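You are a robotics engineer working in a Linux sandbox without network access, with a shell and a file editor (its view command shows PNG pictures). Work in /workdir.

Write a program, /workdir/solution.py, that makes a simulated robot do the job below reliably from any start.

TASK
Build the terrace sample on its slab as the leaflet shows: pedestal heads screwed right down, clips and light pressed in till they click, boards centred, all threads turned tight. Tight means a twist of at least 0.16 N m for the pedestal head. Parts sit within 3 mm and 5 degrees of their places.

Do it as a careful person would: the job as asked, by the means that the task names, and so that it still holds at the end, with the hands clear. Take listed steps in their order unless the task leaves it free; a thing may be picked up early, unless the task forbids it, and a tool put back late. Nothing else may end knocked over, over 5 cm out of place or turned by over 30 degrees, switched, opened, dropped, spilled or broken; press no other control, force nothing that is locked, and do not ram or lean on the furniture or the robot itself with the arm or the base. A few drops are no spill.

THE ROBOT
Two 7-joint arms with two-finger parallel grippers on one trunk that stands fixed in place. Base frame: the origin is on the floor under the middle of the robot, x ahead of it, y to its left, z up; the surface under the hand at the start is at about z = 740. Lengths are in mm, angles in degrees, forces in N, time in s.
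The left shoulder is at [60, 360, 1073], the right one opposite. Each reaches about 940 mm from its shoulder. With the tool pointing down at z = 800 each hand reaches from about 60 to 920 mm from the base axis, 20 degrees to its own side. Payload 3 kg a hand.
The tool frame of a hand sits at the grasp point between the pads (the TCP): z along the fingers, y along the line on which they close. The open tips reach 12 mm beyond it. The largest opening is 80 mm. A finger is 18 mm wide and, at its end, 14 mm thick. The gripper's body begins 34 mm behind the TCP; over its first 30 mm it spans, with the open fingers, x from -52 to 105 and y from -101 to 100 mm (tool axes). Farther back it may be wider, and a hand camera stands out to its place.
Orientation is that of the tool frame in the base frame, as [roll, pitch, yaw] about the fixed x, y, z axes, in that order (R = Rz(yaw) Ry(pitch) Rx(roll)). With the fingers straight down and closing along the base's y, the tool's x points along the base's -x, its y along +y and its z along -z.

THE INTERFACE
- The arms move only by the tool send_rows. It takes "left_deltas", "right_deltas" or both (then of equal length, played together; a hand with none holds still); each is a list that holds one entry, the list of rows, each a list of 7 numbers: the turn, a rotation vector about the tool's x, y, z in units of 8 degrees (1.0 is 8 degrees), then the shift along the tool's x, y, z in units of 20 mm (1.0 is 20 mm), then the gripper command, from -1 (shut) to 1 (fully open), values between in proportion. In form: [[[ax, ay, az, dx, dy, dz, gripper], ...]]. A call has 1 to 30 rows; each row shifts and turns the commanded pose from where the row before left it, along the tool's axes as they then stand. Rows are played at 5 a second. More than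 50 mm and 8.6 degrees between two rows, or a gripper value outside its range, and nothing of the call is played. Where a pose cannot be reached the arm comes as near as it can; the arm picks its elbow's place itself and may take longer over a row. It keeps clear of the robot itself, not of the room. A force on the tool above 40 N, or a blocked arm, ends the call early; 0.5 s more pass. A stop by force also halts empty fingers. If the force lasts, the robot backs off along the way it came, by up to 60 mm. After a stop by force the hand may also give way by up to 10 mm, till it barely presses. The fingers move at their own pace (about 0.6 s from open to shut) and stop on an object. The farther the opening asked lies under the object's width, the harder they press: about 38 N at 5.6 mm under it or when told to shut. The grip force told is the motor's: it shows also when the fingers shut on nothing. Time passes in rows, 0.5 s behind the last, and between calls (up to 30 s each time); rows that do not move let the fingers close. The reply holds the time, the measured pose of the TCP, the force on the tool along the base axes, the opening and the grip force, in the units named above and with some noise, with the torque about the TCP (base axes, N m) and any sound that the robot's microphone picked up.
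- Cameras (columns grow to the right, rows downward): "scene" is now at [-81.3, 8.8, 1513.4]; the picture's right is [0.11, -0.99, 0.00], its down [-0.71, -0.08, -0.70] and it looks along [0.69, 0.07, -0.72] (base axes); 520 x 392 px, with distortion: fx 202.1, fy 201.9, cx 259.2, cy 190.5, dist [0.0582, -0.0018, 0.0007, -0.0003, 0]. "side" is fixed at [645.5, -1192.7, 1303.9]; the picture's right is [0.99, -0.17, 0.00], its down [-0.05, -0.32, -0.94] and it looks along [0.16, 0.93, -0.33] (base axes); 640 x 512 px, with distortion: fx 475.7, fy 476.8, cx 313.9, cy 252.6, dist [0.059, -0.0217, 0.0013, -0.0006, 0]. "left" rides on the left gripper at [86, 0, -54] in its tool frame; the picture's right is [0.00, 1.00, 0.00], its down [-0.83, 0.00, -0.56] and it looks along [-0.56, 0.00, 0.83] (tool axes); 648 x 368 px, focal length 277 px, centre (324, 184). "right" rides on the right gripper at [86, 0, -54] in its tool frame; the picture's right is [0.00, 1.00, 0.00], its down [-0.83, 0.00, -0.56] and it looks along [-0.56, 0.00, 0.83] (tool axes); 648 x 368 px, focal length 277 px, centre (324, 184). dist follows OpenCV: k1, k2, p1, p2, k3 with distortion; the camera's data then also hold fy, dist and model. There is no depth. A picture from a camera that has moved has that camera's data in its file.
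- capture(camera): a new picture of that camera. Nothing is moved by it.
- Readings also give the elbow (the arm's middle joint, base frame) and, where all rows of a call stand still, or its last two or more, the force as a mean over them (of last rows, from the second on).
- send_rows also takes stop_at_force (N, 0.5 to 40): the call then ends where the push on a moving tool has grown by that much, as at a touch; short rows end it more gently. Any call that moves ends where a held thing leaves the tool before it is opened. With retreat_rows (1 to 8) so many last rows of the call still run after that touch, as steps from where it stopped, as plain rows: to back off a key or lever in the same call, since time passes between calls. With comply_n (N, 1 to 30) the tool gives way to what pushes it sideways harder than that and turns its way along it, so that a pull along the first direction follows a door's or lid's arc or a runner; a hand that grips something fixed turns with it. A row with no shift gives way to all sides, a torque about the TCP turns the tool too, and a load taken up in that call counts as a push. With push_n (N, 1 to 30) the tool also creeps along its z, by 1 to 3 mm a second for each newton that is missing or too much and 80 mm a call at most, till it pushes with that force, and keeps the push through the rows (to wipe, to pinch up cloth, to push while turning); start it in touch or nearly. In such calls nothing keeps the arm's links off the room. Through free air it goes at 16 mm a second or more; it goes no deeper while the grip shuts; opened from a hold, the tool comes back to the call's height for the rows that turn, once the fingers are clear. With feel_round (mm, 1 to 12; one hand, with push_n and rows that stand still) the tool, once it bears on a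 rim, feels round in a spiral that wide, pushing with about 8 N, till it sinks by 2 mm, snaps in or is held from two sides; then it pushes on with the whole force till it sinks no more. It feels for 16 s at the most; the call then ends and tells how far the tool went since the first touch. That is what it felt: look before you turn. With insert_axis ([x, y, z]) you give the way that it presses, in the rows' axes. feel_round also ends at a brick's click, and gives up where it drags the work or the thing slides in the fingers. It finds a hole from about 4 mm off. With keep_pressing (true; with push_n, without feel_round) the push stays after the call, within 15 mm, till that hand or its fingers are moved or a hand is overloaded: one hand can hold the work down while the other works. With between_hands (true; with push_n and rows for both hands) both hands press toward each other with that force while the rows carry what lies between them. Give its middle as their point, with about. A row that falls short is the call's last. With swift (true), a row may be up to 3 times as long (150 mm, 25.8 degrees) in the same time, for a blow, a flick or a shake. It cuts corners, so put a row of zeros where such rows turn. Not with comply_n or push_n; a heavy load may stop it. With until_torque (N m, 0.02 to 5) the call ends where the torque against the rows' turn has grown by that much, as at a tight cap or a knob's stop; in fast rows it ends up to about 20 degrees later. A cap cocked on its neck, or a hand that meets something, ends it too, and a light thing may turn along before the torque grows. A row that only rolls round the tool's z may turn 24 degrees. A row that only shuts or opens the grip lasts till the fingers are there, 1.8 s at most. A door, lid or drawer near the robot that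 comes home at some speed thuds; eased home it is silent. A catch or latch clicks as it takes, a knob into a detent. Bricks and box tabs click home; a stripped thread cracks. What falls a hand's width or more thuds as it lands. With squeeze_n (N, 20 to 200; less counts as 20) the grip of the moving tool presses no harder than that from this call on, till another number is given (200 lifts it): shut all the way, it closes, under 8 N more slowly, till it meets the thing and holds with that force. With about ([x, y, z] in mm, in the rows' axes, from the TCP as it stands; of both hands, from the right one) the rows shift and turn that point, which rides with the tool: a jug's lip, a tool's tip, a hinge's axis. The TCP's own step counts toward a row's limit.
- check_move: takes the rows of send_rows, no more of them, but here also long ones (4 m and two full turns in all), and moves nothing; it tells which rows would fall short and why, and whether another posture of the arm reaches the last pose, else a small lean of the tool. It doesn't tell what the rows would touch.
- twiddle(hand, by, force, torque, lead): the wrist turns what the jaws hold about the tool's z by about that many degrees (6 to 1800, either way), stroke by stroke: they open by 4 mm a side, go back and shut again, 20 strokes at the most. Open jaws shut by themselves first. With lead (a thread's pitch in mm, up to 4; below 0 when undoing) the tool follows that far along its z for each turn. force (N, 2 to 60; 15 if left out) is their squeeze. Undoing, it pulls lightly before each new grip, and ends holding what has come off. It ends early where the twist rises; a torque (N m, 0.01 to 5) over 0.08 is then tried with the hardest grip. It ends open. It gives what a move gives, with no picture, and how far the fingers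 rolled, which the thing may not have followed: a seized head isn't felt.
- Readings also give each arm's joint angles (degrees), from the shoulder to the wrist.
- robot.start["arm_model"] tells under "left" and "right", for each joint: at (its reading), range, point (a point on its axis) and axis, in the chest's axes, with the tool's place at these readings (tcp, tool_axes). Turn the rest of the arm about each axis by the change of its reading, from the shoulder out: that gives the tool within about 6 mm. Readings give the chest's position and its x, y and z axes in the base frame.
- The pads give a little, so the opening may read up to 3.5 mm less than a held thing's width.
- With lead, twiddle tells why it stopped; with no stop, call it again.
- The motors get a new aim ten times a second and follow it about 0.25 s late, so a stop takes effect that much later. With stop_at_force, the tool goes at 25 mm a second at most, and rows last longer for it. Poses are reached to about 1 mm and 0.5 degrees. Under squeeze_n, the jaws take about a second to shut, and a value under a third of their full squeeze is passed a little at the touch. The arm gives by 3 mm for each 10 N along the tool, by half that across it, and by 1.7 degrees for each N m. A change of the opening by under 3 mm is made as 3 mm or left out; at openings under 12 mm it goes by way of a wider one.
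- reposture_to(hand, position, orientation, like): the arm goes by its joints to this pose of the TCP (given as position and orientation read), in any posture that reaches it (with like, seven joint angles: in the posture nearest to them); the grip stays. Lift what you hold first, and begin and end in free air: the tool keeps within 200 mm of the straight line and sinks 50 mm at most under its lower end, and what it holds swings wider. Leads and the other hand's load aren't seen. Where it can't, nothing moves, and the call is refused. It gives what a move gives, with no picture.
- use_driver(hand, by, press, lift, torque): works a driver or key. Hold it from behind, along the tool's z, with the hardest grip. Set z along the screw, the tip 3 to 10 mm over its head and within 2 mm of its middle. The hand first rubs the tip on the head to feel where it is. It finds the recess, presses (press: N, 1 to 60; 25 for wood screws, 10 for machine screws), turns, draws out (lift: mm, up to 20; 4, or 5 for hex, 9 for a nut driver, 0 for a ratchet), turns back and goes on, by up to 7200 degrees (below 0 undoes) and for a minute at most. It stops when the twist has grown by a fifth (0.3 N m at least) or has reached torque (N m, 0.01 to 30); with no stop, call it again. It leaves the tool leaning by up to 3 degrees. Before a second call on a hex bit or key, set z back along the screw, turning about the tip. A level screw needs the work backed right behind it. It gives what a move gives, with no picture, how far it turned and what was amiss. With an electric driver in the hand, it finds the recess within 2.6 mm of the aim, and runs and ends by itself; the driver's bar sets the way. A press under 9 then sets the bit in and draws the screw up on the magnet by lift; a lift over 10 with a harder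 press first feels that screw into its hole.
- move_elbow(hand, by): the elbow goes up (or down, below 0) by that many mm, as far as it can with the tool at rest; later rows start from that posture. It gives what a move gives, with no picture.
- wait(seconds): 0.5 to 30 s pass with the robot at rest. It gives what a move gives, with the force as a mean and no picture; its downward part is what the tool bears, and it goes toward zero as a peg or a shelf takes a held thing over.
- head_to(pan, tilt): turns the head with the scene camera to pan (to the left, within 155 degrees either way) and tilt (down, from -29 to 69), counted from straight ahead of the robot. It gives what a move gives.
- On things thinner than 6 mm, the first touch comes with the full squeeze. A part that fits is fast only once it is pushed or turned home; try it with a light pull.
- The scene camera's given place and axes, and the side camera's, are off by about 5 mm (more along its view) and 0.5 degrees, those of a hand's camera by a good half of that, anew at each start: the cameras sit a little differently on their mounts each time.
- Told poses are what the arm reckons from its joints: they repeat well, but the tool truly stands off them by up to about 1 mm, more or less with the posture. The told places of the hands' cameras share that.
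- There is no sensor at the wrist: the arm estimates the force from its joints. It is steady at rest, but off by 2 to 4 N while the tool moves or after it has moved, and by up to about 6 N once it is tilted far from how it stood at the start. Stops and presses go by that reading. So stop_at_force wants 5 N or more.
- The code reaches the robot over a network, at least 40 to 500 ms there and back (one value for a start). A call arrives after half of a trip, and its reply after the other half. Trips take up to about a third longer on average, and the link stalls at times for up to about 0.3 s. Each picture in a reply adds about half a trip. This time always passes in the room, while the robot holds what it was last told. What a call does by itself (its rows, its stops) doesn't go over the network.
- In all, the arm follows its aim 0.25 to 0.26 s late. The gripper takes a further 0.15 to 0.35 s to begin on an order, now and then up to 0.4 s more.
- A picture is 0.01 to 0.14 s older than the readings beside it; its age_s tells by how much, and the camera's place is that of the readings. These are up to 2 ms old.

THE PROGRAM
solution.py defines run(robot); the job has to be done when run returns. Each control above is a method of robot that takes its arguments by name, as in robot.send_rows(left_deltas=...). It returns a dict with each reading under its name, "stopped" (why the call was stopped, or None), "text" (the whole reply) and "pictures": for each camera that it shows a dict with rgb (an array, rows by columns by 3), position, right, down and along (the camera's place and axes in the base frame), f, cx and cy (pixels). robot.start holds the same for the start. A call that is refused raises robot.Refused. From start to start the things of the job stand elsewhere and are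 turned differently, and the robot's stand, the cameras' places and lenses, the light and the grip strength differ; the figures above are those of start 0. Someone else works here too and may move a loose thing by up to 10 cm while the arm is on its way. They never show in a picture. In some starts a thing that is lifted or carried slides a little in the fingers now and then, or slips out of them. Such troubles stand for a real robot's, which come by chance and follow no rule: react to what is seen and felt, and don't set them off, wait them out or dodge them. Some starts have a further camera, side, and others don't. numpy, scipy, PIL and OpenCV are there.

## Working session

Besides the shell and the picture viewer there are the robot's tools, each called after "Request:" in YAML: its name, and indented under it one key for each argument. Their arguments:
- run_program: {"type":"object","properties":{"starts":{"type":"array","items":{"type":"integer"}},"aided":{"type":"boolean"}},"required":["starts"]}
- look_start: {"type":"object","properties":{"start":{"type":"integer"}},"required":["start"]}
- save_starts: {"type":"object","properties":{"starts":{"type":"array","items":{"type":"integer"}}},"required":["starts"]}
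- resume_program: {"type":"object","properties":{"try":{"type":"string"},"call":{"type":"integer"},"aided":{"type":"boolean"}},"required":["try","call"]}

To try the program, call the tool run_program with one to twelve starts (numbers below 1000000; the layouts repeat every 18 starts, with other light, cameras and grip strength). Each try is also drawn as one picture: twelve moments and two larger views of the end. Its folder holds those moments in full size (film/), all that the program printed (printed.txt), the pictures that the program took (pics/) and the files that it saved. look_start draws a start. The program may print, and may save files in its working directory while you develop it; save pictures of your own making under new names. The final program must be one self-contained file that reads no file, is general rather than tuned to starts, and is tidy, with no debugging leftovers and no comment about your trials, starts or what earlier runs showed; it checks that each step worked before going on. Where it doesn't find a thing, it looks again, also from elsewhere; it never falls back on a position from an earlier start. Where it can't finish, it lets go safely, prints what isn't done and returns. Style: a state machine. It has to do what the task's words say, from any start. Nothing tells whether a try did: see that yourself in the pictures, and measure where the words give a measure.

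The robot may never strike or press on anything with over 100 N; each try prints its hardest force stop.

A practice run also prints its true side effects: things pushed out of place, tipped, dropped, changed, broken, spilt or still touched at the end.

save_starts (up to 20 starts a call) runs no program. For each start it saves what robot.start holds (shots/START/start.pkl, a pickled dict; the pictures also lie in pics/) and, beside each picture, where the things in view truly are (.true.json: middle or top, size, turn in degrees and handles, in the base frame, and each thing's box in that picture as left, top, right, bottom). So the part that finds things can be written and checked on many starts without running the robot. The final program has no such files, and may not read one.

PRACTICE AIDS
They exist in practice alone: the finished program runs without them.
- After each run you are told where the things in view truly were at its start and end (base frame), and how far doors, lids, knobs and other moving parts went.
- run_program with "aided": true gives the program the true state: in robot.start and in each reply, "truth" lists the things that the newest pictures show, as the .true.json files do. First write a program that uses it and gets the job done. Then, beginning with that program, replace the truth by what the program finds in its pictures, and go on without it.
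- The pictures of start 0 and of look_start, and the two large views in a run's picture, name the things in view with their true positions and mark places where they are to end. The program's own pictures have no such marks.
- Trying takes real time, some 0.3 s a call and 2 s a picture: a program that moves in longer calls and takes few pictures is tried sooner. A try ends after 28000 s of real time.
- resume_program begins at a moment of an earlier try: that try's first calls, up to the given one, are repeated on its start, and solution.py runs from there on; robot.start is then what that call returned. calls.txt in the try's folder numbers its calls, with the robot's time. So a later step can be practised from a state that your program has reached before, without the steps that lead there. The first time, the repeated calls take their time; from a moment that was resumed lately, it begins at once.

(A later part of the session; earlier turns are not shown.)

Request:
run_program:
  starts: [283,284,285,286,287,289,290,291,294,295,296,297]

```text
start 283: the program ran to its end; ended at 1014 s after 623 calls; force stops 0; side effects: none; picture: runs/068_start283/film.png
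truly, at the start (base frame, mm): pedestal slab middle [734.0, 69.0, 766.0], turned -84.0 degrees; joist pad middle [712.0, -292.0, 744.0], turned -94.0 degrees; joist pad middle [656.0, -386.0, 744.0], turned -123.0 degrees; joist pad middle [775.0, -284.0, 744.0], turned -89.0 degrees; joist pad middle [777.0, -356.0, 744.0], turned -112.0 degrees; aluminium joist middle [878.0, 374.0, 752.0], turned 0.0 degrees; aluminium joist middle [876.0, -267.0, 752.0], turned 16.0 degrees; reeded teak board middle [596.0, 398.0, 750.0], turned -85.0 degrees; drilled teak board middle [804.0, 363.0, 750.0], turned -95.0 degrees; reeded teak board middle [710.0, 401.0, 750.0], turned -94.0 degrees; pedestal head middle [717.0, -144.0, 766.0], turned -91.0 degrees; pedestal head middle [693.0, -219.0, 766.0], turned -92.0 degrees; pedestal head middle [788.0, -140.0, 766.0], turned -89.0 degrees; pedestal head middle [785.0, -213.0, 766.0], turned -90.0 degrees; board clip middle [580.0, -142.0, 754.0], turned -91.0 degrees; board clip middle [579.0, -190.0, 754.0], turned -91.0 degrees
truly, at the end (base frame, mm): pedestal slab middle [718.0, 71.0, 766.0], turned -86.0 degrees; joist pad middle [625.0, 145.0, 807.0], turned -61.0 degrees; joist pad middle [800.0, 157.0, 807.0], turned -105.0 degrees; joist pad middle [811.0, -3.0, 807.0], turned -70.0 degrees; joist pad middle [635.0, -14.0, 807.0], turned -79.0 degrees; aluminium joist middle [712.0, 150.0, 823.0], turned 94.0 degrees; aluminium joist middle [723.0, -8.0, 823.0], turned -86.0 degrees; reeded teak board middle [783.0, 76.0, 846.0], turned -86.0 degrees; drilled teak board middle [717.0, 72.0, 846.0], turned -86.0 degrees; reeded teak board middle [651.0, 67.0, 846.0], turned -86.0 degrees; pedestal head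 middle [811.0, -3.0, 804.0], turned -55.0 degrees; pedestal head middle [636.0, -14.0, 804.0], turned -54.0 degrees; pedestal head middle [625.0, 145.0, 804.0], turned -43.0 degrees; board clip middle [778.0, 155.0, 837.0], turned -71.0 degrees; board clip middle [657.0, -12.0, 837.0], turned -82.0 degrees; board clip middle [646.0, 146.0, 837.0], turned -62.0 degrees
SIGHT: the head isn't where it was
GRASP: the joist left the fingers
CARRY: the board left the fingers

start 284: the program ran to its end; ended at 1244 s after 637 calls; force stops 0; side effects: none; picture: runs/068_start284/film.png
truly, at the start (base frame, mm): pedestal slab middle [742.0, 54.0, 766.0], turned -92.0 degrees; joist pad middle [696.0, -280.0, 744.0], turned -87.0 degrees; joist pad middle [645.0, -391.0, 744.0], turned -86.0 degrees; joist pad middle [784.0, -299.0, 744.0], turned -87.0 degrees; joist pad middle [815.0, -406.0, 744.0], turned -98.0 degrees; aluminium joist middle [837.0, 334.0, 752.0], turned -1.0 degrees; aluminium joist middle [887.0, -251.0, 752.0], turned -11.0 degrees; reeded teak board middle [578.0, 396.0, 750.0], turned -90.0 degrees; drilled teak board middle [765.0, 371.0, 750.0], turned -92.0 degrees; reeded teak board middle [653.0, 341.0, 750.0], turned -90.0 degrees; pedestal head middle [706.0, -138.0, 766.0], turned -76.0 degrees; pedestal head middle [693.0, -213.0, 766.0], turned -94.0 degrees; pedestal head middle [790.0, -131.0, 766.0], turned -99.0 degrees; pedestal head middle [776.0, -220.0, 766.0], turned -81.0 degrees; board clip middle [554.0, -138.0, 754.0], turned -80.0 degrees; board clip middle [562.0, -186.0, 754.0], turned -80.0 degrees
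truly, at the end (base frame, mm): pedestal slab middle [688.0, 54.0, 766.0], turned -93.0 degrees; joist pad middle [780.0, 129.0, 807.0], turned -45.0 degrees; joist pad middle [604.0, 139.0, 807.0], turned -45.0 degrees; joist pad middle [595.0, -21.0, 807.0], turned -60.0 degrees; joist pad middle [771.0, -31.0, 807.0], turned -70.0 degrees; aluminium joist middle [692.0, 134.0, 823.0], turned 87.0 degrees; aluminium joist middle [683.0, -26.0, 823.0], turned -94.0 degrees; reeded teak board middle [578.0, 396.0, 750.0], turned -90.0 degrees; drilled teak board middle [765.0, 371.0, 750.0], turned -92.0 degrees; reeded teak board middle [653.0, 341.0, 750.0], turned -90.0 degrees; pedestal head middle [780.0, 129.0, 804.0], turned -30.0 degrees; pedestal head middle [604.0, 139.0, 804.0], turned -50.0 degrees; pedestal head middle [595.0, -21.0, 804.0], turned -93.0 degrees; pedestal head middle [771.0, -31.0, 804.0], turned -58.0 degrees; board clip middle [626.0, 137.0, 837.0], turned -68.0 degrees; board clip middle [692.0, 134.0, 837.0], turned -55.0 degrees
SIGHT: the clip stands upside down
SIGHT: the clip stands upside down
SIGHT: the clip stands upside down
SIGHT: the clip stands upside down
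SIGHT: the clip stands upside down
SIGHT: the clip stands upside down
SIGHT: the clip stands upside down
SIGHT: the clip stands upside down
SIGHT: the clip stands upside down
SIGHT: the clip stands upside down
SIGHT: the clip stands upside down
SIGHT: the clip stands upside down
SIGHT: the clip stands upside down
SIGHT: the clip stands upside down
Not done: clip, clip, clip, board, board, drilled board, light

start 285: the program ran to its end; ended at 1043 s after 568 calls; force stops 0; side effects: none; picture: runs/068_start285/film.png
truly, at the start (base frame, mm): pedestal slab middle [748.0, 60.0, 766.0], turned -87.0 degrees; joist pad middle [697.0, -296.0, 744.0], turned -113.0 degrees; joist pad middle [680.0, -396.0, 744.0], turned -116.0 degrees; joist pad middle [796.0, -280.0, 744.0], turned -91.0 degrees; joist pad middle [783.0, -348.0, 744.0], turned -54.0 degrees; aluminium joist middle [865.0, 399.0, 752.0], turned 8.0 degrees; aluminium joist middle [884.0, -267.0, 752.0], turned 12.0 degrees; reeded teak board middle [583.0, 390.0, 750.0], turned -87.0 degrees; drilled teak board middle [772.0, 367.0, 750.0], turned -95.0 degrees; reeded teak board middle [676.0, 385.0, 750.0], turned -85.0 degrees; pedestal head middle [710.0, -131.0, 766.0], turned -79.0 degrees; pedestal head middle [705.0, -222.0, 766.0], turned -98.0 degrees; pedestal head middle [786.0, -125.0, 766.0], turned -90.0 degrees; pedestal head middle [791.0, -213.0, 766.0], turned -93.0 degrees; board clip middle [564.0, -120.0, 754.0], turned -89.0 degrees; board clip middle [565.0, -168.0, 754.0], turned -89.0 degrees
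truly, at the end (base frame, mm): pedestal slab middle [731.0, 62.0, 766.0], turned -89.0 degrees; joist pad middle [641.0, 139.0, 807.0], turned -82.0 degrees; joist pad middle [816.0, 143.0, 807.0], turned -85.0 degrees; joist pad middle [819.0, -16.0, 807.0], turned -74.0 degrees; joist pad middle [644.0, -20.0, 807.0], turned -23.0 degrees; aluminium joist middle [728.0, 141.0, 823.0], turned 91.0 degrees; aluminium joist middle [731.0, -17.0, 823.0], turned -89.0 degrees; reeded teak board middle [664.0, 60.0, 846.0], turned -89.0 degrees; drilled teak board middle [729.0, 62.0, 846.0], turned -89.0 degrees; reeded teak board middle [795.0, 64.0, 846.0], turned -89.0 degrees; pedestal head middle [641.0, 140.0, 804.0], turned -57.0 degrees; pedestal head middle [644.0, -20.0, 804.0], turned -73.0 degrees; pedestal head middle [820.0, -17.0, 804.0], turned -67.0 degrees; board clip middle [728.0, 141.0, 837.0], turned -71.0 degrees; board clip middle [731.0, -17.0, 837.0], turned -73.0 degrees; marker light middle [729.0, 62.0, 858.0], turned -72.0 degrees

start 286: the program ran to its end; ended at 935 s after 591 calls; force stops 0; side effects: none; picture: runs/068_start286/film.png
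truly, at the start (base frame, mm): pedestal slab middle [739.0, 55.0, 766.0], turned -88.0 degrees; joist pad middle [702.0, -295.0, 744.0], turned -92.0 degrees; joist pad middle [695.0, -390.0, 744.0], turned -111.0 degrees; joist pad middle [762.0, -289.0, 744.0], turned -77.0 degrees; joist pad middle [781.0, -399.0, 744.0], turned -77.0 degrees; aluminium joist middle [864.0, 410.0, 752.0], turned 5.0 degrees; aluminium joist middle [849.0, -255.0, 752.0], turned -1.0 degrees; reeded teak board middle [589.0, 402.0, 750.0], turned -98.0 degrees; drilled teak board middle [758.0, 333.0, 750.0], turned -92.0 degrees; reeded teak board middle [680.0, 365.0, 750.0], turned -90.0 degrees; pedestal head middle [702.0, -130.0, 766.0], turned -90.0 degrees; pedestal head middle [702.0, -213.0, 766.0], turned -90.0 degrees; pedestal head middle [772.0, -137.0, 766.0], turned -88.0 degrees; pedestal head middle [782.0, -215.0, 766.0], turned -91.0 degrees; board clip middle [585.0, -151.0, 754.0], turned -99.0 degrees; board clip middle [578.0, -198.0, 754.0], turned -99.0 degrees
truly, at the end (base frame, mm): pedestal slab middle [718.0, 55.0, 766.0], turned -90.0 degrees; joist pad middle [630.0, -25.0, 807.0], turned -76.0 degrees; joist pad middle [630.0, 134.0, 807.0], turned -66.0 degrees; joist pad middle [805.0, 135.0, 807.0], turned -47.0 degrees; joist pad middle [806.0, -25.0, 807.0], turned -46.0 degrees; aluminium joist middle [717.0, 134.0, 823.0], turned 90.0 degrees; aluminium joist middle [718.0, -24.0, 823.0], turned -90.0 degrees; reeded teak board middle [783.0, 55.0, 846.0], turned -90.0 degrees; drilled teak board middle [717.0, 55.0, 846.0], turned -90.0 degrees; reeded teak board middle [652.0, 55.0, 846.0], turned -90.0 degrees; pedestal head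 middle [806.0, 135.0, 804.0], turned -77.0 degrees; pedestal head middle [806.0, -25.0, 804.0], turned -62.0 degrees; pedestal head middle [630.0, -25.0, 804.0], turned -13.0 degrees; pedestal head middle [630.0, 135.0, 804.0], turned -41.0 degrees; board clip middle [717.0, 134.0, 837.0], turned -84.0 degrees; board clip middle [784.0, -24.0, 837.0], turned -84.0 degrees

start 287: the program ran to its end; ended at 1300 s after 670 calls; force stops 0; side effects: none; picture: runs/068_start287/film.png
truly, at the start (base frame, mm): pedestal slab middle [746.0, 76.0, 766.0], turned -94.0 degrees; joist pad middle [714.0, -293.0, 744.0], turned -90.0 degrees; joist pad middle [706.0, -363.0, 744.0], turned -105.0 degrees; joist pad middle [790.0, -288.0, 744.0], turned -87.0 degrees; joist pad middle [869.0, -357.0, 744.0], turned -69.0 degrees; aluminium joist middle [861.0, 377.0, 752.0], turned 3.0 degrees; aluminium joist middle [859.0, -211.0, 752.0], turned -5.0 degrees; reeded teak board middle [591.0, 408.0, 750.0], turned -93.0 degrees; drilled teak board middle [769.0, 378.0, 750.0], turned -88.0 degrees; reeded teak board middle [680.0, 365.0, 750.0], turned -90.0 degrees; pedestal head middle [638.0, -120.0, 766.0], turned -95.0 degrees; pedestal head middle [701.0, -218.0, 766.0], turned -77.0 degrees; pedestal head middle [781.0, -130.0, 766.0], turned -104.0 degrees; pedestal head middle [785.0, -213.0, 766.0], turned -90.0 degrees; board clip middle [576.0, -190.0, 754.0], turned -91.0 degrees; board clip middle [575.0, -238.0, 754.0], turned -91.0 degrees
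truly, at the end (base frame, mm): pedestal slab middle [727.0, 72.0, 766.0], turned -95.0 degrees; joist pad middle [806.0, -16.0, 807.0], turned -81.0 degrees; joist pad middle [647.0, 159.0, 807.0], turned -51.0 degrees; joist pad middle [822.0, 143.0, 807.0], turned -43.0 degrees; joist pad middle [632.0, 1.0, 807.0], turned 17.0 degrees; aluminium joist middle [734.0, 151.0, 823.0], turned 85.0 degrees; aluminium joist middle [719.0, -7.0, 823.0], turned -95.0 degrees; reeded teak board middle [661.0, 78.0, 846.0], turned -95.0 degrees; drilled teak board middle [726.0, 72.0, 846.0], turned -95.0 degrees; reeded teak board middle [792.0, 67.0, 846.0], turned -95.0 degrees; pedestal head middle [822.0, 143.0, 804.0], turned -50.0 degrees; pedestal head middle [647.0, 160.0, 804.0], turned -27.0 degrees; pedestal head middle [632.0, 1.0, 804.0], turned -83.0 degrees; pedestal head middle [807.0, -16.0, 804.0], turned -70.0 degrees; board clip middle [668.0, 157.0, 837.0], turned -54.0 degrees; marker light middle [726.0, 72.0, 858.0], turned 135.0 degrees
LOWER: the board doesn't go into its place
CARRY: the light left the fingers
DRAG: the light had to be shifted

start 289: the program ran to its end; ended at 1054 s after 621 calls; force stops 1, the hardest at 40 N; side effects: none; picture: runs/068_start289/film.png
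truly, at the start (base frame, mm): pedestal slab middle [718.0, 65.0, 766.0], turned -92.0 degrees; joist pad middle [705.0, -290.0, 744.0], turned -90.0 degrees; joist pad middle [709.0, -371.0, 744.0], turned -94.0 degrees; joist pad middle [767.0, -299.0, 744.0], turned -90.0 degrees; joist pad middle [799.0, -407.0, 744.0], turned -88.0 degrees; aluminium joist middle [852.0, 325.0, 752.0], turned -3.0 degrees; aluminium joist middle [895.0, -266.0, 752.0], turned -13.0 degrees; reeded teak board middle [601.0, 379.0, 750.0], turned -88.0 degrees; drilled teak board middle [779.0, 373.0, 750.0], turned -92.0 degrees; reeded teak board middle [686.0, 390.0, 750.0], turned -90.0 degrees; pedestal head middle [714.0, -133.0, 766.0], turned -92.0 degrees; pedestal head middle [710.0, -219.0, 766.0], turned -88.0 degrees; pedestal head middle [790.0, -140.0, 766.0], turned -95.0 degrees; pedestal head middle [785.0, -213.0, 766.0], turned -90.0 degrees; board clip middle [589.0, -177.0, 754.0], turned -101.0 degrees; board clip middle [579.0, -224.0, 754.0], turned -101.0 degrees
truly, at the end (base frame, mm): pedestal slab middle [701.0, 65.0, 766.0], turned -93.0 degrees; joist pad middle [793.0, 139.0, 807.0], turned -48.0 degrees; joist pad middle [617.0, 149.0, 807.0], turned -53.0 degrees; joist pad middle [608.0, -10.0, 807.0], turned -63.0 degrees; joist pad middle [784.0, -20.0, 807.0], turned -63.0 degrees; aluminium joist middle [706.0, 144.0, 823.0], turned 87.0 degrees; aluminium joist middle [696.0, -14.0, 823.0], turned -93.0 degrees; reeded teak board middle [766.0, 60.0, 846.0], turned -93.0 degrees; drilled teak board middle [700.0, 64.0, 846.0], turned -93.0 degrees; reeded teak board middle [635.0, 68.0, 846.0], turned -94.0 degrees; pedestal head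 middle [618.0, 149.0, 804.0], turned -46.0 degrees; pedestal head middle [609.0, -10.0, 804.0], turned -71.0 degrees; pedestal head middle [784.0, -20.0, 804.0], turned -58.0 degrees; board clip middle [772.0, 140.0, 837.0], turned -75.0 degrees; board clip middle [706.0, 144.0, 837.0], turned -59.0 degrees; board clip middle [630.0, -11.0, 837.0], turned -74.0 degrees
GRASP: the right arm was stopped: stopped in row 4 (right hand): the force on the tool passed its limit at 40 N (the readings are from after the stop); the commanded pose is now the measured one

start 290: the program ran to its end; ended at 993 s after 609 calls; force stops 0; side effects: none; picture: runs/068_start290/film.png
truly, at the start (base frame, mm): pedestal slab middle [736.0, 66.0, 766.0], turned -87.0 degrees; joist pad middle [706.0, -294.0, 744.0], turned -79.0 degrees; joist pad middle [661.0, -375.0, 744.0], turned -97.0 degrees; joist pad middle [777.0, -294.0, 744.0], turned -115.0 degrees; joist pad middle [812.0, -383.0, 744.0], turned -81.0 degrees; aluminium joist middle [855.0, 420.0, 752.0], turned 11.0 degrees; aluminium joist middle [855.0, -225.0, 752.0], turned -2.0 degrees; reeded teak board middle [594.0, 373.0, 750.0], turned -92.0 degrees; drilled teak board middle [769.0, 377.0, 750.0], turned -90.0 degrees; reeded teak board middle [680.0, 396.0, 750.0], turned -92.0 degrees; pedestal head middle [712.0, -117.0, 766.0], turned -92.0 degrees; pedestal head middle [708.0, -194.0, 766.0], turned -94.0 degrees; pedestal head middle [785.0, -130.0, 766.0], turned -90.0 degrees; pedestal head middle [783.0, -208.0, 766.0], turned -93.0 degrees; board clip middle [583.0, -144.0, 754.0], turned -87.0 degrees; board clip middle [586.0, -192.0, 754.0], turned -87.0 degrees
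truly, at the end (base frame, mm): pedestal slab middle [715.0, 66.0, 766.0], turned -89.0 degrees; joist pad middle [625.0, 143.0, 807.0], turned -47.0 degrees; joist pad middle [804.0, -11.0, 807.0], turned -60.0 degrees; joist pad middle [628.0, -15.0, 807.0], turned -98.0 degrees; joist pad middle [800.0, 148.0, 807.0], turned -68.0 degrees; aluminium joist middle [712.0, 145.0, 823.0], turned 91.0 degrees; aluminium joist middle [716.0, -13.0, 823.0], turned -89.0 degrees; reeded teak board middle [779.0, 68.0, 846.0], turned -89.0 degrees; drilled teak board middle [714.0, 66.0, 846.0], turned -88.0 degrees; reeded teak board middle [648.0, 65.0, 846.0], turned -88.0 degrees; pedestal head middle [801.0, 149.0, 804.0], turned -62.0 degrees; pedestal head middle [625.0, 144.0, 804.0], turned -52.0 degrees; pedestal head middle [629.0, -16.0, 804.0], turned -69.0 degrees; pedestal head middle [805.0, -11.0, 804.0], turned -61.0 degrees; board clip middle [778.0, 147.0, 837.0], turned -70.0 degrees; board clip middle [712.0, 145.0, 837.0], turned -70.0 degrees
CARRY: the pad left the fingers
CARRY: the pad left the fingers

start 291: the program ran to its end; ended at 965 s after 570 calls; force stops 0; side effects: none; picture: runs/068_start291/film.png
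truly, at the start (base frame, mm): pedestal slab middle [708.0, 61.0, 766.0], turned -91.0 degrees; joist pad middle [715.0, -288.0, 744.0], turned -83.0 degrees; joist pad middle [706.0, -365.0, 744.0], turned -97.0 degrees; joist pad middle [790.0, -296.0, 744.0], turned -87.0 degrees; joist pad middle [795.0, -371.0, 744.0], turned -82.0 degrees; aluminium joist middle [868.0, 398.0, 752.0], turned 2.0 degrees; aluminium joist middle [893.0, -236.0, 752.0], turned 11.0 degrees; reeded teak board middle [577.0, 337.0, 750.0], turned -92.0 degrees; drilled teak board middle [765.0, 377.0, 750.0], turned -84.0 degrees; reeded teak board middle [667.0, 411.0, 750.0], turned -90.0 degrees; pedestal head middle [711.0, -122.0, 766.0], turned -81.0 degrees; pedestal head middle [706.0, -200.0, 766.0], turned -79.0 degrees; pedestal head middle [808.0, -119.0, 766.0], turned -93.0 degrees; pedestal head middle [783.0, -215.0, 766.0], turned -105.0 degrees; board clip middle [576.0, -168.0, 754.0], turned -95.0 degrees; board clip middle [571.0, -216.0, 754.0], turned -95.0 degrees
truly, at the end (base frame, mm): pedestal slab middle [684.0, 62.0, 766.0], turned -92.0 degrees; joist pad middle [773.0, 139.0, 807.0], turned -38.0 degrees; joist pad middle [598.0, 143.0, 807.0], turned -53.0 degrees; joist pad middle [593.0, -16.0, 807.0], turned -50.0 degrees; joist pad middle [770.0, -21.0, 807.0], turned -53.0 degrees; aluminium joist middle [687.0, 142.0, 823.0], turned 88.0 degrees; aluminium joist middle [681.0, -18.0, 823.0], turned -92.0 degrees; reeded teak board middle [751.0, 60.0, 846.0], turned -92.0 degrees; drilled teak board middle [684.0, 61.0, 846.0], turned -92.0 degrees; reeded teak board middle [618.0, 64.0, 846.0], turned -92.0 degrees; pedestal head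 middle [774.0, 139.0, 804.0], turned -34.0 degrees; pedestal head middle [598.0, 144.0, 804.0], turned -36.0 degrees; pedestal head middle [594.0, -16.0, 804.0], turned -153.0 degrees; pedestal head middle [770.0, -21.0, 804.0], turned -79.0 degrees; board clip middle [687.0, 142.0, 837.0], turned -80.0 degrees; board clip middle [615.0, -16.0, 837.0], turned -69.0 degrees

start 294: the program ran to its end; ended at 1052 s after 617 calls; force stops 0; side effects: none; picture: runs/068_start294/film.png
truly, at the start (base frame, mm): pedestal slab middle [754.0, 62.0, 766.0], turned -92.0 degrees; joist pad middle [712.0, -299.0, 744.0], turned -80.0 degrees; joist pad middle [590.0, -364.0, 744.0], turned -87.0 degrees; joist pad middle [803.0, -290.0, 744.0], turned -95.0 degrees; joist pad middle [798.0, -387.0, 744.0], turned -120.0 degrees; aluminium joist middle [851.0, 410.0, 752.0], turned -1.0 degrees; aluminium joist middle [891.0, -260.0, 752.0], turned -18.0 degrees; reeded teak board middle [572.0, 361.0, 750.0], turned -91.0 degrees; drilled teak board middle [761.0, 359.0, 750.0], turned -93.0 degrees; reeded teak board middle [663.0, 392.0, 750.0], turned -96.0 degrees; pedestal head middle [696.0, -130.0, 766.0], turned -101.0 degrees; pedestal head middle [689.0, -224.0, 766.0], turned -86.0 degrees; pedestal head middle [795.0, -122.0, 766.0], turned -86.0 degrees; pedestal head middle [793.0, -215.0, 766.0], turned -94.0 degrees; board clip middle [568.0, -135.0, 754.0], turned -95.0 degrees; board clip middle [564.0, -182.0, 754.0], turned -95.0 degrees
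truly, at the end (base frame, mm): pedestal slab middle [734.0, 62.0, 766.0], turned -91.0 degrees; joist pad middle [648.0, 143.0, 807.0], turned -51.0 degrees; joist pad middle [644.0, -16.0, 807.0], turned -58.0 degrees; joist pad middle [823.0, 139.0, 807.0], turned -51.0 degrees; joist pad middle [819.0, -20.0, 807.0], turned -92.0 degrees; aluminium joist middle [735.0, 141.0, 823.0], turned 89.0 degrees; aluminium joist middle [731.0, -18.0, 823.0], turned -91.0 degrees; reeded teak board middle [799.0, 60.0, 846.0], turned -91.0 degrees; drilled teak board middle [733.0, 62.0, 846.0], turned -91.0 degrees; reeded teak board middle [667.0, 63.0, 846.0], turned -92.0 degrees; pedestal head middle [824.0, 139.0, 804.0], turned -58.0 degrees; pedestal head middle [648.0, 144.0, 804.0], turned -40.0 degrees; pedestal head middle [644.0, -16.0, 804.0], turned -71.0 degrees; pedestal head middle [820.0, -20.0, 804.0], turned -64.0 degrees; board clip middle [801.0, 139.0, 837.0], turned -64.0 degrees; board clip middle [665.0, -16.0, 837.0], turned -81.0 degrees
CARRY: the light left the fingers

start 295: the program ran to its end; ended at 1765 s after 751 calls; force stops 0; side effects: none; picture: runs/068_start295/film.png
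truly, at the start (base frame, mm): pedestal slab middle [739.0, 76.0, 766.0], turned -96.0 degrees; joist pad middle [696.0, -296.0, 744.0], turned -94.0 degrees; joist pad middle [715.0, -360.0, 744.0], turned -83.0 degrees; joist pad middle [778.0, -292.0, 744.0], turned -88.0 degrees; joist pad middle [841.0, -385.0, 744.0], turned -87.0 degrees; aluminium joist middle [861.0, 418.0, 752.0], turned -13.0 degrees; aluminium joist middle [864.0, -239.0, 752.0], turned 0.0 degrees; reeded teak board middle [571.0, 381.0, 750.0], turned -88.0 degrees; drilled teak board middle [756.0, 368.0, 750.0], turned -89.0 degrees; reeded teak board middle [671.0, 393.0, 750.0], turned -89.0 degrees; pedestal head middle [701.0, -142.0, 766.0], turned -97.0 degrees; pedestal head middle [714.0, -224.0, 766.0], turned -85.0 degrees; pedestal head middle [780.0, -120.0, 766.0], turned -83.0 degrees; pedestal head middle [795.0, -220.0, 766.0], turned -95.0 degrees; board clip middle [589.0, -151.0, 754.0], turned -93.0 degrees; board clip middle [586.0, -199.0, 754.0], turned -93.0 degrees
truly, at the end (base frame, mm): 
SIGHT: the head isn't where it was
CARRY: the joist left the fingers
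FIND_FALLEN: no joist is to be seen
FIND_FALLEN: no joist is to be seen
FIND_FALLEN: no joist is to be seen
Not done: joist, clip, clip, clip, clip, clip, clip, board, board, drilled board, light

start 296: the program ran to its end; ended at 1049 s after 625 calls; force stops 0; side effects: none; picture: runs/068_start296/film.png
truly, at the start (base frame, mm): pedestal slab middle [726.0, 75.0, 766.0], turned -94.0 degrees; joist pad middle [708.0, -269.0, 744.0], turned -76.0 degrees; joist pad middle [677.0, -352.0, 744.0], turned -105.0 degrees; joist pad middle [770.0, -276.0, 744.0], turned -87.0 degrees; joist pad middle [826.0, -400.0, 744.0], turned -58.0 degrees; aluminium joist middle [860.0, 387.0, 752.0], turned 4.0 degrees; aluminium joist middle [892.0, -251.0, 752.0], turned -25.0 degrees; reeded teak board middle [583.0, 381.0, 750.0], turned -83.0 degrees; drilled teak board middle [761.0, 363.0, 750.0], turned -88.0 degrees; reeded teak board middle [680.0, 365.0, 750.0], turned -90.0 degrees; pedestal head middle [713.0, -126.0, 766.0], turned -91.0 degrees; pedestal head middle [712.0, -195.0, 766.0], turned -93.0 degrees; pedestal head middle [789.0, -124.0, 766.0], turned -89.0 degrees; pedestal head middle [785.0, -203.0, 766.0], turned -86.0 degrees; board clip middle [564.0, -123.0, 754.0], turned -85.0 degrees; board clip middle [568.0, -171.0, 754.0], turned -85.0 degrees
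truly, at the end (base frame, mm): pedestal slab middle [708.0, 73.0, 766.0], turned -96.0 degrees; joist pad middle [803.0, 143.0, 807.0], turned -37.0 degrees; joist pad middle [612.0, 2.0, 807.0], turned -66.0 degrees; joist pad middle [629.0, 161.0, 807.0], turned -42.0 degrees; joist pad middle [787.0, -16.0, 807.0], turned -33.0 degrees; aluminium joist middle [715.0, 152.0, 823.0], turned 84.0 degrees; aluminium joist middle [699.0, -6.0, 823.0], turned -96.0 degrees; reeded teak board middle [772.0, 66.0, 846.0], turned -96.0 degrees; drilled teak board middle [707.0, 74.0, 846.0], turned -96.0 degrees; reeded teak board middle [641.0, 80.0, 846.0], turned -96.0 degrees; pedestal head middle [804.0, 144.0, 804.0], turned -52.0 degrees; pedestal head middle [628.0, 162.0, 804.0], turned -100.0 degrees; pedestal head middle [612.0, 2.0, 804.0], turned -66.0 degrees; pedestal head middle [787.0, -15.0, 804.0], turned -62.0 degrees; board clip middle [715.0, 152.0, 837.0], turned -61.0 degrees; board clip middle [765.0, -12.0, 837.0], turned -76.0 degrees
CARRY: the head left the fingers

start 297: the program ran to its end; ended at 1117 s after 596 calls; force stops 0; side effects: none; picture: runs/068_start297/film.png
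truly, at the start (base frame, mm): pedestal slab middle [716.0, 63.0, 766.0], turned -98.0 degrees; joist pad middle [698.0, -282.0, 744.0], turned -91.0 degrees; joist pad middle [643.0, -376.0, 744.0], turned -78.0 degrees; joist pad middle [768.0, -291.0, 744.0], turned -100.0 degrees; joist pad middle [725.0, -383.0, 744.0], turned -104.0 degrees; aluminium joist middle [842.0, 392.0, 752.0], turned 2.0 degrees; aluminium joist middle [876.0, -260.0, 752.0], turned 10.0 degrees; reeded teak board middle [568.0, 373.0, 750.0], turned -92.0 degrees; drilled teak board middle [765.0, 364.0, 750.0], turned -90.0 degrees; reeded teak board middle [660.0, 359.0, 750.0], turned -95.0 degrees; pedestal head middle [715.0, -143.0, 766.0], turned -90.0 degrees; pedestal head middle [693.0, -217.0, 766.0], turned -95.0 degrees; pedestal head middle [794.0, -132.0, 766.0], turned -87.0 degrees; pedestal head middle [769.0, -219.0, 766.0], turned -85.0 degrees; board clip middle [566.0, -148.0, 754.0], turned -86.0 degrees; board clip middle [569.0, -196.0, 754.0], turned -86.0 degrees
truly, at the end (base frame, mm): pedestal slab middle [697.0, 63.0, 766.0], turned -99.0 degrees; joist pad middle [771.0, -29.0, 807.0], turned -70.0 degrees; joist pad middle [597.0, -3.0, 807.0], turned -42.0 degrees; joist pad middle [796.0, 128.0, 807.0], turned -72.0 degrees; joist pad middle [623.0, 155.0, 807.0], turned -52.0 degrees; aluminium joist middle [710.0, 142.0, 823.0], turned 81.0 degrees; aluminium joist middle [684.0, -15.0, 823.0], turned -99.0 degrees; reeded teak board middle [763.0, 53.0, 846.0], turned -99.0 degrees; drilled teak board middle [697.0, 63.0, 846.0], turned -99.0 degrees; reeded teak board middle [632.0, 74.0, 846.0], turned -99.0 degrees; pedestal head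 middle [796.0, 129.0, 804.0], turned -70.0 degrees; pedestal head middle [622.0, 156.0, 804.0], turned -53.0 degrees; pedestal head middle [598.0, -2.0, 804.0], turned -84.0 degrees; pedestal head middle [771.0, -30.0, 804.0], turned -52.0 degrees; board clip middle [710.0, 142.0, 837.0], turned -66.0 degrees; board clip middle [619.0, -5.0, 837.0], turned -65.0 degrees
CARRY: the clip left the fingers
```

```bash
cd /workdir && cat dev/atwait.py; cat dev/caps.sh; cat dev/picload.py; python3 dev/atwait.py 068_start284:1:2:4
```

```text
"""atwait.py RUN:k[:before:after] ... montage of the captures before/after the k-th wait"""
import sys, glob, os, subprocess
sel = []
for a in sys.argv[1:]:
    run, k, *r = a.split(':'); before, after = map(int, r or (1, 1))
    calls = [l.split() for l in open(f'/workdir/runs/{run}/calls.txt')]
    files = sorted((f for f in glob.glob(f'/workdir/runs/{run}/pics/*.png') if '/000_' not in f), key=lambda f: int(os.path.basename(f).split('_')[0]))
    i = [i for i, c in enumerate(calls) if c[-1] == 'wait'][int(k)]
    n = sum(c[-1] == 'capture' for c in calls[:i])
    print(run, ' '.join(f'{c[0]}:{c[1]}:{c[-1][:4]}' for c in calls[i - 12:i + 4]))
    sel += files[n - before:n + after]
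subprocess.run(['python3', '/workdir/dev/mont.py', '/workdir/tmp/v.png', os.environ.get('S', '0.75'), os.environ.get('C', '3'), *sel])
#!/bin/bash
# caps.sh RUN scale cols n1 n2 ... : montage of the n-th captures
run=$1; sc=$2; cols=$3; shift 3
files=($(ls /workdir/runs/$run/pics/*.png | grep -v /000_ | sort -t/ -k6 -n))
sel=(); for n in "$@"; do sel+=(${files[$((n-1))]}); done
python3 /workdir/dev/mont.py /workdir/tmp/v.png $sc $cols "${sel[@]}"
exec(open('/workdir/dev/jobload.py').read())
import json
def shot_of(run,name,arm,width):
    j=json.load(open(f'/workdir/runs/{run}/pics/{name}.json')); j['rgb']=cv2.imread(f'/workdir/runs/{run}/pics/{name}.png')[...,::-1]
    shot=Shot(j,arm.mount)
    fingers = [block(None, xs, ys, -zs) for xs, ys, zs in gripper_boxes(width)[FINGER_BOXES]]
    shot.tool=shot.told @ inverse(arm.camera_seat)
    shot.fingers = [(fingers, shot.tool @ pose(axes=DOWN))]
    return shot
def draw(shot,parts,others):
    im=np.uint8(np.clip(shot.rgb*170,0,255))[...,::-1]; im=cv2.resize(im,None,fx=1.2,fy=1.2)
    for c,p,px,n in visible_outlines(shot,shot.camera,[(q.kind.solids,q.pose) for q in parts],[(q.kind.solids,q.pose) for q in others]):
        for u in px: cv2.circle(im,tuple(np.int32(u*1.2+.5)),1,(0,255,0),-1)
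    return im
068_start284 410:724.2:send 411:724.3:capt 412:727.7:send 413:727.8:capt 414:735.5:send 415:735.6:capt 416:739.8:send 417:739.9:capt 418:744.1:send 419:744.2:capt 420:749.7:send 421:749.9:capt 422:751.7:wait 423:753.1:send 424:756.8:send 425:756.9:capt
```

```bash
cd /workdir && cat dev/p5_world.py
```

```text
# ---------------------------------------------------------------- what is where

class World:
    """The slab, the parts seen so far and the room between them."""

    def __init__(self):
        self.slab = self.slab_home = None
        self.parts = []
        self.table = TABLE_Z

    def loose(self, *kinds):
        return [part for part in self.parts if part.kind in kinds and part.bearer is None]

    @property
    def mounted(self):
        return [part for part in self.parts if part.bearer is self.slab]

    def obstacles(self, *but):
        """Points on all things that are not in a hand."""
        return np.vstack([np.zeros((0, 3))] + [part.skin for part in self.parts
                                               if part not in but and not isinstance(part.bearer, Arm)])

    def room(self, tool, opening, obstacles):
        """The least distance between the gripper and anything that it could meet on its way down to that pose."""
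        boxes = gripper_boxes(opening)
        lowest = lowest_point(tool, opening)
        if lowest < self.table + 0.9 or self.meets_leaflet(tool, boxes):
            return -math.inf
        near = obstacles[(obstacles[:, 2] > lowest - 0.9) & (np.hypot(*(obstacles - tool[:3, 3])[:, :2].T) < 240)]
        points = apply(inverse(tool), near)[:, None]
        outside = np.maximum(boxes[..., 0] - points, points - boxes[..., 1])
        return float((np.linalg.norm(np.maximum(outside, 0), axis=2) + np.minimum(outside.max(2), 0)).min(initial=100))

    def meets_leaflet(self, tool, boxes):
        """Whether the gripper is in the space of the leaflet, which leans back behind the place where the slab stood."""
        if self.slab_home is None:
            return False
        corners = apply(tool, [corner for box in boxes[FINGER_BOXES.stop:] for corner in itertools.product(*box)])
        x, y, z = (corners - self.slab_home[:3, 3]).T
        return bool(((x > 165 + 0.58 * z) & (abs(y) < 225)).any())

    def ceiling(self, start, goal):
        """The height of the tallest thing that a hand passes between two points."""
        points, way = self.obstacles(), (goal - start)[:2]
        along = np.clip((points - start)[:, :2] @ way / max(way @ way, 1e-6), 0, 1)
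        near = np.linalg.norm((points - start)[:, :2] - along[:, None] * way, axis=1) < 140
        return points[near, 2].max(initial=self.table + HEAD.size[2])

    def track(self, shot):
        """Bring the slab's pose up to date, if possible without the boards, which slide. Tells if it was seen."""
        riders = [part for part in self.mounted if part.kind not in (*BOARDS, LIGHT)]
        self.slab.pose = shift(z=self.table - self.slab.at[2]) @ self.slab.pose
        result = fit([shot], self.slab, self.parts, (4, 4, 0.6, 0, 0, 1.2), 8, riders)
        if not result.good and any(part.kind in BOARDS and isinstance(part.bearer, Arm) for part in self.parts):
            result = fit([shot], self.slab, self.parts, (4, 2, 0.6, 0, 0, 1.2), 8, self.mounted)    # little else shows
        if not result.good:
            for place in spot(shot, SLAB, self.table)[:2]:
                before, self.slab.pose = self.slab.pose, place
                result = fit([shot], self.slab, self.parts, (6, 6, 0.6, 0, 0, 2), 10, riders)
                self.slab.pose = before
                if result.good and result.count > 60:
                    break
            else:
                return False
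        self.slab.pose = result.pose
        return True

    def refit(self, shot, part, reach=8):
        """Fit a part that lies flat. A joist's holes repeat, so it is tried at several places along its length."""
        slack = (5, 5, 0.2, 0, 0, 2.5 if part.kind.period else 0)
        tries = [Part(part.kind, part.pose @ shift(x)) for x in ((0, -7, 7, -14, 14) if part.kind is JOIST else (0,))]
        others = [other for other in self.parts if other is not part]
        return max((fit([shot], trial, others, slack, reach) for trial in tries), key=lambda result: result.score)

    def refine(self, shot, part):
        """Take up the play that a mounted joist or board has on its guides."""
        if part.kind.period:
            riders = [other for other in self.mounted if other.kind.stem and part.kind in (JOIST, DRILLED)
                      and abs(other.at[2] - part.at[2] - part.kind.size[2]) < 3 and part.covers(other.at)]
            result = fit([shot], part, self.parts, (0.7 if part.kind is JOIST else 2, 0.7, 0, 0, 0, 0.4), 5, riders)
            if result.good:
                change = result.pose @ inverse(part.pose)
                for member in (part, *riders):
                    member.pose = change @ member.pose

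    def find_over(self, shot, part, place):
        """Fit a part at its place, or else as far over it as it may have come to rest."""
        others = [other for other in self.parts if other is not part]
        slack = (5 if part.kind in BOARDS else 2, 2, 0.4, 0, 0, 1.5 if part.kind.period else 0)
        results = []
        for rise in np.arange(0, part.kind.entry + 1, 3):
            results.append(fit([shot], Part(part.kind, shift(z=rise) @ place), others, slack, 10))
            if results[-1].good and norm(misplacement(part.kind, shift(z=rise) @ place, results[-1].pose)) < 2.2:
                return results[-1]
        return max(results, key=lambda result: result.score)

    def fit_in_hand(self, shot, part):
        """Where a held part is: as it was grasped, unless the picture shows that it has slid or rolled in the fingers."""
        others = [other for other in self.parts if other is not part]
        rolls, slack = [0], (0.7, 0.4, 1.2, 0.3, 0.5, 0)
        if part.kind is JOIST:
            roll = rotation_vector((part.local @ pose(axes=DOWN))[:3, :3])[0]
            rolls, slack = [0, 0.4 * roll, 0.8 * roll], (1.5, 1.5, 2, 5, 2, 0.7)
        elif part.kind.period:
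            slack = (0.5, 0.5, 1.5, 1, 2, 0.5)
        best = None
        for slide in (0, 3, 6, 9, 12):
            for roll in rolls:
                place = shift(z=-slide) @ part.pose @ shift(z=17) @ spin("x", roll) @ shift(z=-17)
                result = fit([shot], Part(part.kind, place), others, slack, 14)
                if best is None or result.share > best.share + 0.03:
                    best = result
            if best.share > 0.8:
                break
        return best.pose if best.share > 0.45 else part.pose

    def review(self, shot, parts):
        """Bring loose parts up to date from a picture, and forget those that should show in it but don't."""
        for part in (part for part in parts if not part.fallen):
            result = self.refit(shot, part)
            if result.good:
                part.pose = result.pose
            elif result.expected >= 20 and result.share < 0.35:
                self.parts.remove(part)

    def board_kind(self, shot, board):
        return DRILLED if fit([shot], Part(BORE, board.pose), [], (2, 2, 0, 0, 0, 0), 3).share > 0.6 else BOARD

    def runs_through(self, shot, board):
        """Whether a picture from too close to show a board's ends has wood all along the board."""
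        lines = [[(x, y, BOARD.size[2]) for x in range(-110, 111, 2) if abs(x) > 12] for y in (-14, 0, 14)]
        return (1 - shot.sample(shot.mask("wood"), apply(board.pose, lines), outside=1).max(0)).sum() <= 5

    def shows_groove(self, shot, board):
        """Whether a held board is upside down: the groove along its underside is darker than the wood beside it."""
        ys = np.arange(-24, 25)
        grid = [[(x, y, BOARD.size[2]) for y in ys] for x in range(-70, 71, 4) if abs(x) > 12]
        light = shot.sample(shot.rgb.mean(2), apply(board.pose, grid), outside=0)
        across = light[light.all(1)].sum(0)
        return across[abs(ys) <= 8].mean() < 0.93 * across[abs(ys) >= 12].mean()

    def shows_stem(self, shot, place):
        """Whether a clip with an upright one's outline is upside down: its stem then shades what is else an even top."""
        top = np.array([lathe(None, (radius, CLIP.size[2])).points for radius in (3, 4.5)])
        light = shot.sample(cv2.GaussianBlur(shot.rgb.mean(2), (0, 0), 0.7), apply(place, top), outside=0)
        return light.std() >= 0.08 * light.mean()

    def settle(self, shot, kind, place):
        """Where a thing spotted on the table truly is, if the line of sight meets the slab or the holder first."""
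        top = place[:3, 3] + UP * max(solid.top for solid in kind.solids if solid.mark)
        ray = shot.camera[:3, 3] - top
        for base in self.loose(SLAB, HOLDER):
            raised = place[:3, 3] + ray / ray[2] * (SLAB_TOP if base.kind is SLAB else HOLDER_TOP)
            if base.covers(raised):
                return pose(raised, place[:3, :3])
        return place

    def scan(self, shot, *kinds):
        """Add the upright parts of these kinds that a picture shows."""
        for kind in dict.fromkeys(BOARD if kind is DRILLED else kind for kind in kinds):
            trials = [Part(kind, self.settle(shot, kind, place)) for place in spot(shot, kind, self.table)]
            results = [self.refit(shot, trial, 10 if kind is BOARD else 7) for trial in trials]
            for result in sorted((result for result in results if result.convincing), key=lambda result: -result.score):
                part, points = Part(kind, result.pose), self.obstacles()
                taken = part.covers(points[points[:, 2] > part.at[2] + 3], -3).any()
                if not taken and not (kind.stem and part.at[2] < self.table + 5):
                    part.kind = self.board_kind(shot, part) if kind is BOARD else kind
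                    self.parts.append(part)

    def fit_freely(self, shots, kind, place):
        return fit(shots, Part(kind, place), self.parts, (4, 4, 4, 8, 8, 3 if kind.period else 0), 7)

    def guesses(self, shots, part, reach):
        """How a part that isn't among the known ones may lie, near where it is thought to be; the best fit first."""
        kind, results = part.kind.as_fallen, []
        for colour in kind.colours if len(shots) > 1 else ():
            maps = [evidence(shot, colour, self.parts, self.table) for shot in shots]
            places = guess_poses(shots, maps, kind, colour, np.append(part.middle[:2], self.table), reach)
            results += [self.fit_freely(shots, kind, place) for place in places[:20 if kind.period else 60]]
        guesses = [Part(part.kind, result.pose) for result in sorted(results, key=Fit.support, reverse=True)]
        return [guess for guess in guesses if guess.skin[:, 2].min() > self.table - 4]

    def stray(self, shots, part):
        """The pose of such a part from close pictures, or None if it isn't there."""
        kind, guesses = part.kind.as_fallen, self.guesses(shots, part, 70)
        if not guesses:
            return None
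        place = guesses[0].pose
        if kind is CLIP and abs(place[2, 2]) > 0.8:
            upright = place if place[2, 2] > 0 else kind.turned_over(place)
            place = kind.turned_over(upright) if all(self.shows_stem(shot, upright) for shot in shots) else upright
        shifts = (0, -7, 7, -14, 14, -22, 22) if kind.period else (0,)
        result = max((self.fit_freely(shots, kind, place @ shift(x)) for x in shifts), key=Fit.support)
        if not result.convincing:
            return None
        x, _, z, at = result.pose[:3].T
        if tilt(result.pose) < 10:
            level = fit(shots, Part(kind, flat(*at, heading(x))), self.parts, (4, 4, 4, 0, 0, 3 if kind.period else 0), 7)
            if level.score > result.score - 0.15:
                return level.pose
        return result.pose if kind.period else pose(at, turn("z", heading(z)) @ turn("y", tilt(result.pose)))


def slid_toward(kind, place, actual):
    """A board's place, slid along its clips toward where the board is: that much is set right later by a push."""
    return place @ shift(np.clip((inverse(place) @ actual)[0, 3], -45, 45)) if kind in BOARDS else place


def misplacement(kind, place, actual):
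    """How far a part is off its place, in that place's axes."""
    return (inverse(slid_toward(kind, place, actual)) @ actual)[:3, 3]


def lowest_point(tool, opening, boxes=slice(None)):
    return float(((gripper_boxes(opening)[boxes] * tool[2, :3, None]).min(2).sum(1)).min() + tool[2, 3])


@dataclass
class Plan:
    """Who takes which part how, and where it goes: to its seat, or to a resting place on the way."""
    cost: float
    arm: Arm
    part: Part
    hold: Hold
    turn: float
    resting_place: np.ndarray = None
    setbacks: int = 0       # how often it went wrong with the part in the hand
    fast: bool = False      # the part was felt to get tight or heard to click

    @property
    def tool(self):
        return self.part.pose @ spin("z", self.turn) @ self.hold.tool(self.part.kind.opening)

    @property
    def by_stem(self):
        return self.hold in STEM_HOLDS

    def room(self, world, aside=0.0):
        return world.room(self.tool @ shift(y=aside), self.part.kind.opening, world.obstacles(self.part))

    def centred_tool(self, world):
        """The tool's pose for the grasp, shifted so that a finger in a narrow gap has like room on both sides."""
        spare = (self.part.kind.opening - self.part.kind.width) / 2
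        aside = max((0, 0.8, -0.8, 1.6, -1.6), key=lambda aside: min(self.room(world, aside), spare - abs(aside)))
        return self.tool @ shift(y=aside)


def best_turn(world, arm, kind, place, tool_on_part, obstacles, placing=False, leeway=0.0):
    """Of the turns that leave a part at that place as it is, the one that suits the hand: (cost, turn, rise).

    The rise is how far over its place the part has to be let go, as the fingers can't follow it down.
    """
    options = [(math.inf, 0.0, 0.0)]
    under = -lowest_point(tool_on_part, kind.opening, FINGER_BOXES)
    rises = {0, kind.drop, (under + 1.2) * (under > 0.5)} if placing else {0}
    floor = apply(place, kind.skin)[:, 2].min() + 0.7 - leeway / 2 if tilt(place) > 2.5 else -math.inf
    for angle in kind.turns:
        for rise in rises:
            tool = shift(z=rise) @ place @ spin("z", angle) @ tool_on_part
            if tilt(tool) < 180 - STEEPEST - leeway or lowest_point(tool, kind.opening, FINGER_BOXES) < floor:
                continue
            spare, swing = arm.spare_reach(tool), arm.swing(tool)
            if spare < -leeway or abs(swing) > WRIST_SWING - 12 + leeway:
                continue
            room = world.room(tool, kind.opening, obstacles)
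            if room > -1 - leeway / 2:
                cost = 3 * max(0, 8 - room) + 0.5 * max(0, 15 - spare) + 0.04 * abs(swing - 25 * arm.sign) + rise
                options.append((cost, angle, rise))
    return min(options)


def best_plan(world, arms, parts, goal):
    """The cheapest way to bring one of the parts to the goal with one hand, or None."""
    plans = []
    for part in parts:
        kind, obstacles = part.kind, world.obstacles(part)
        for arm in arms:
            for hold in sorted([*kind.holds, *kind.spare_holds * part.fallen], key=lambda hold: hold.cost):
                if plans and hold.cost > min(plan.cost for plan in plans):
                    break
                tool = hold.tool(kind.opening)
                taking, angle, _ = best_turn(world, arm, kind, part.pose, tool, np.vstack([obstacles, *part.bumps]))
                if taking < math.inf:
                    placing = 0 if hold in STEM_HOLDS else best_turn(world, arm, kind, goal, tool, obstacles, True)[0]
                    penalty = 15 * (len(part.misses) + part.misses.count(hold))
                    if placing < math.inf:
                        plans.append(Plan(hold.cost + taking + placing + penalty, arm, part, hold, angle))
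    return min(plans, key=lambda plan: plan.cost, default=None)
```

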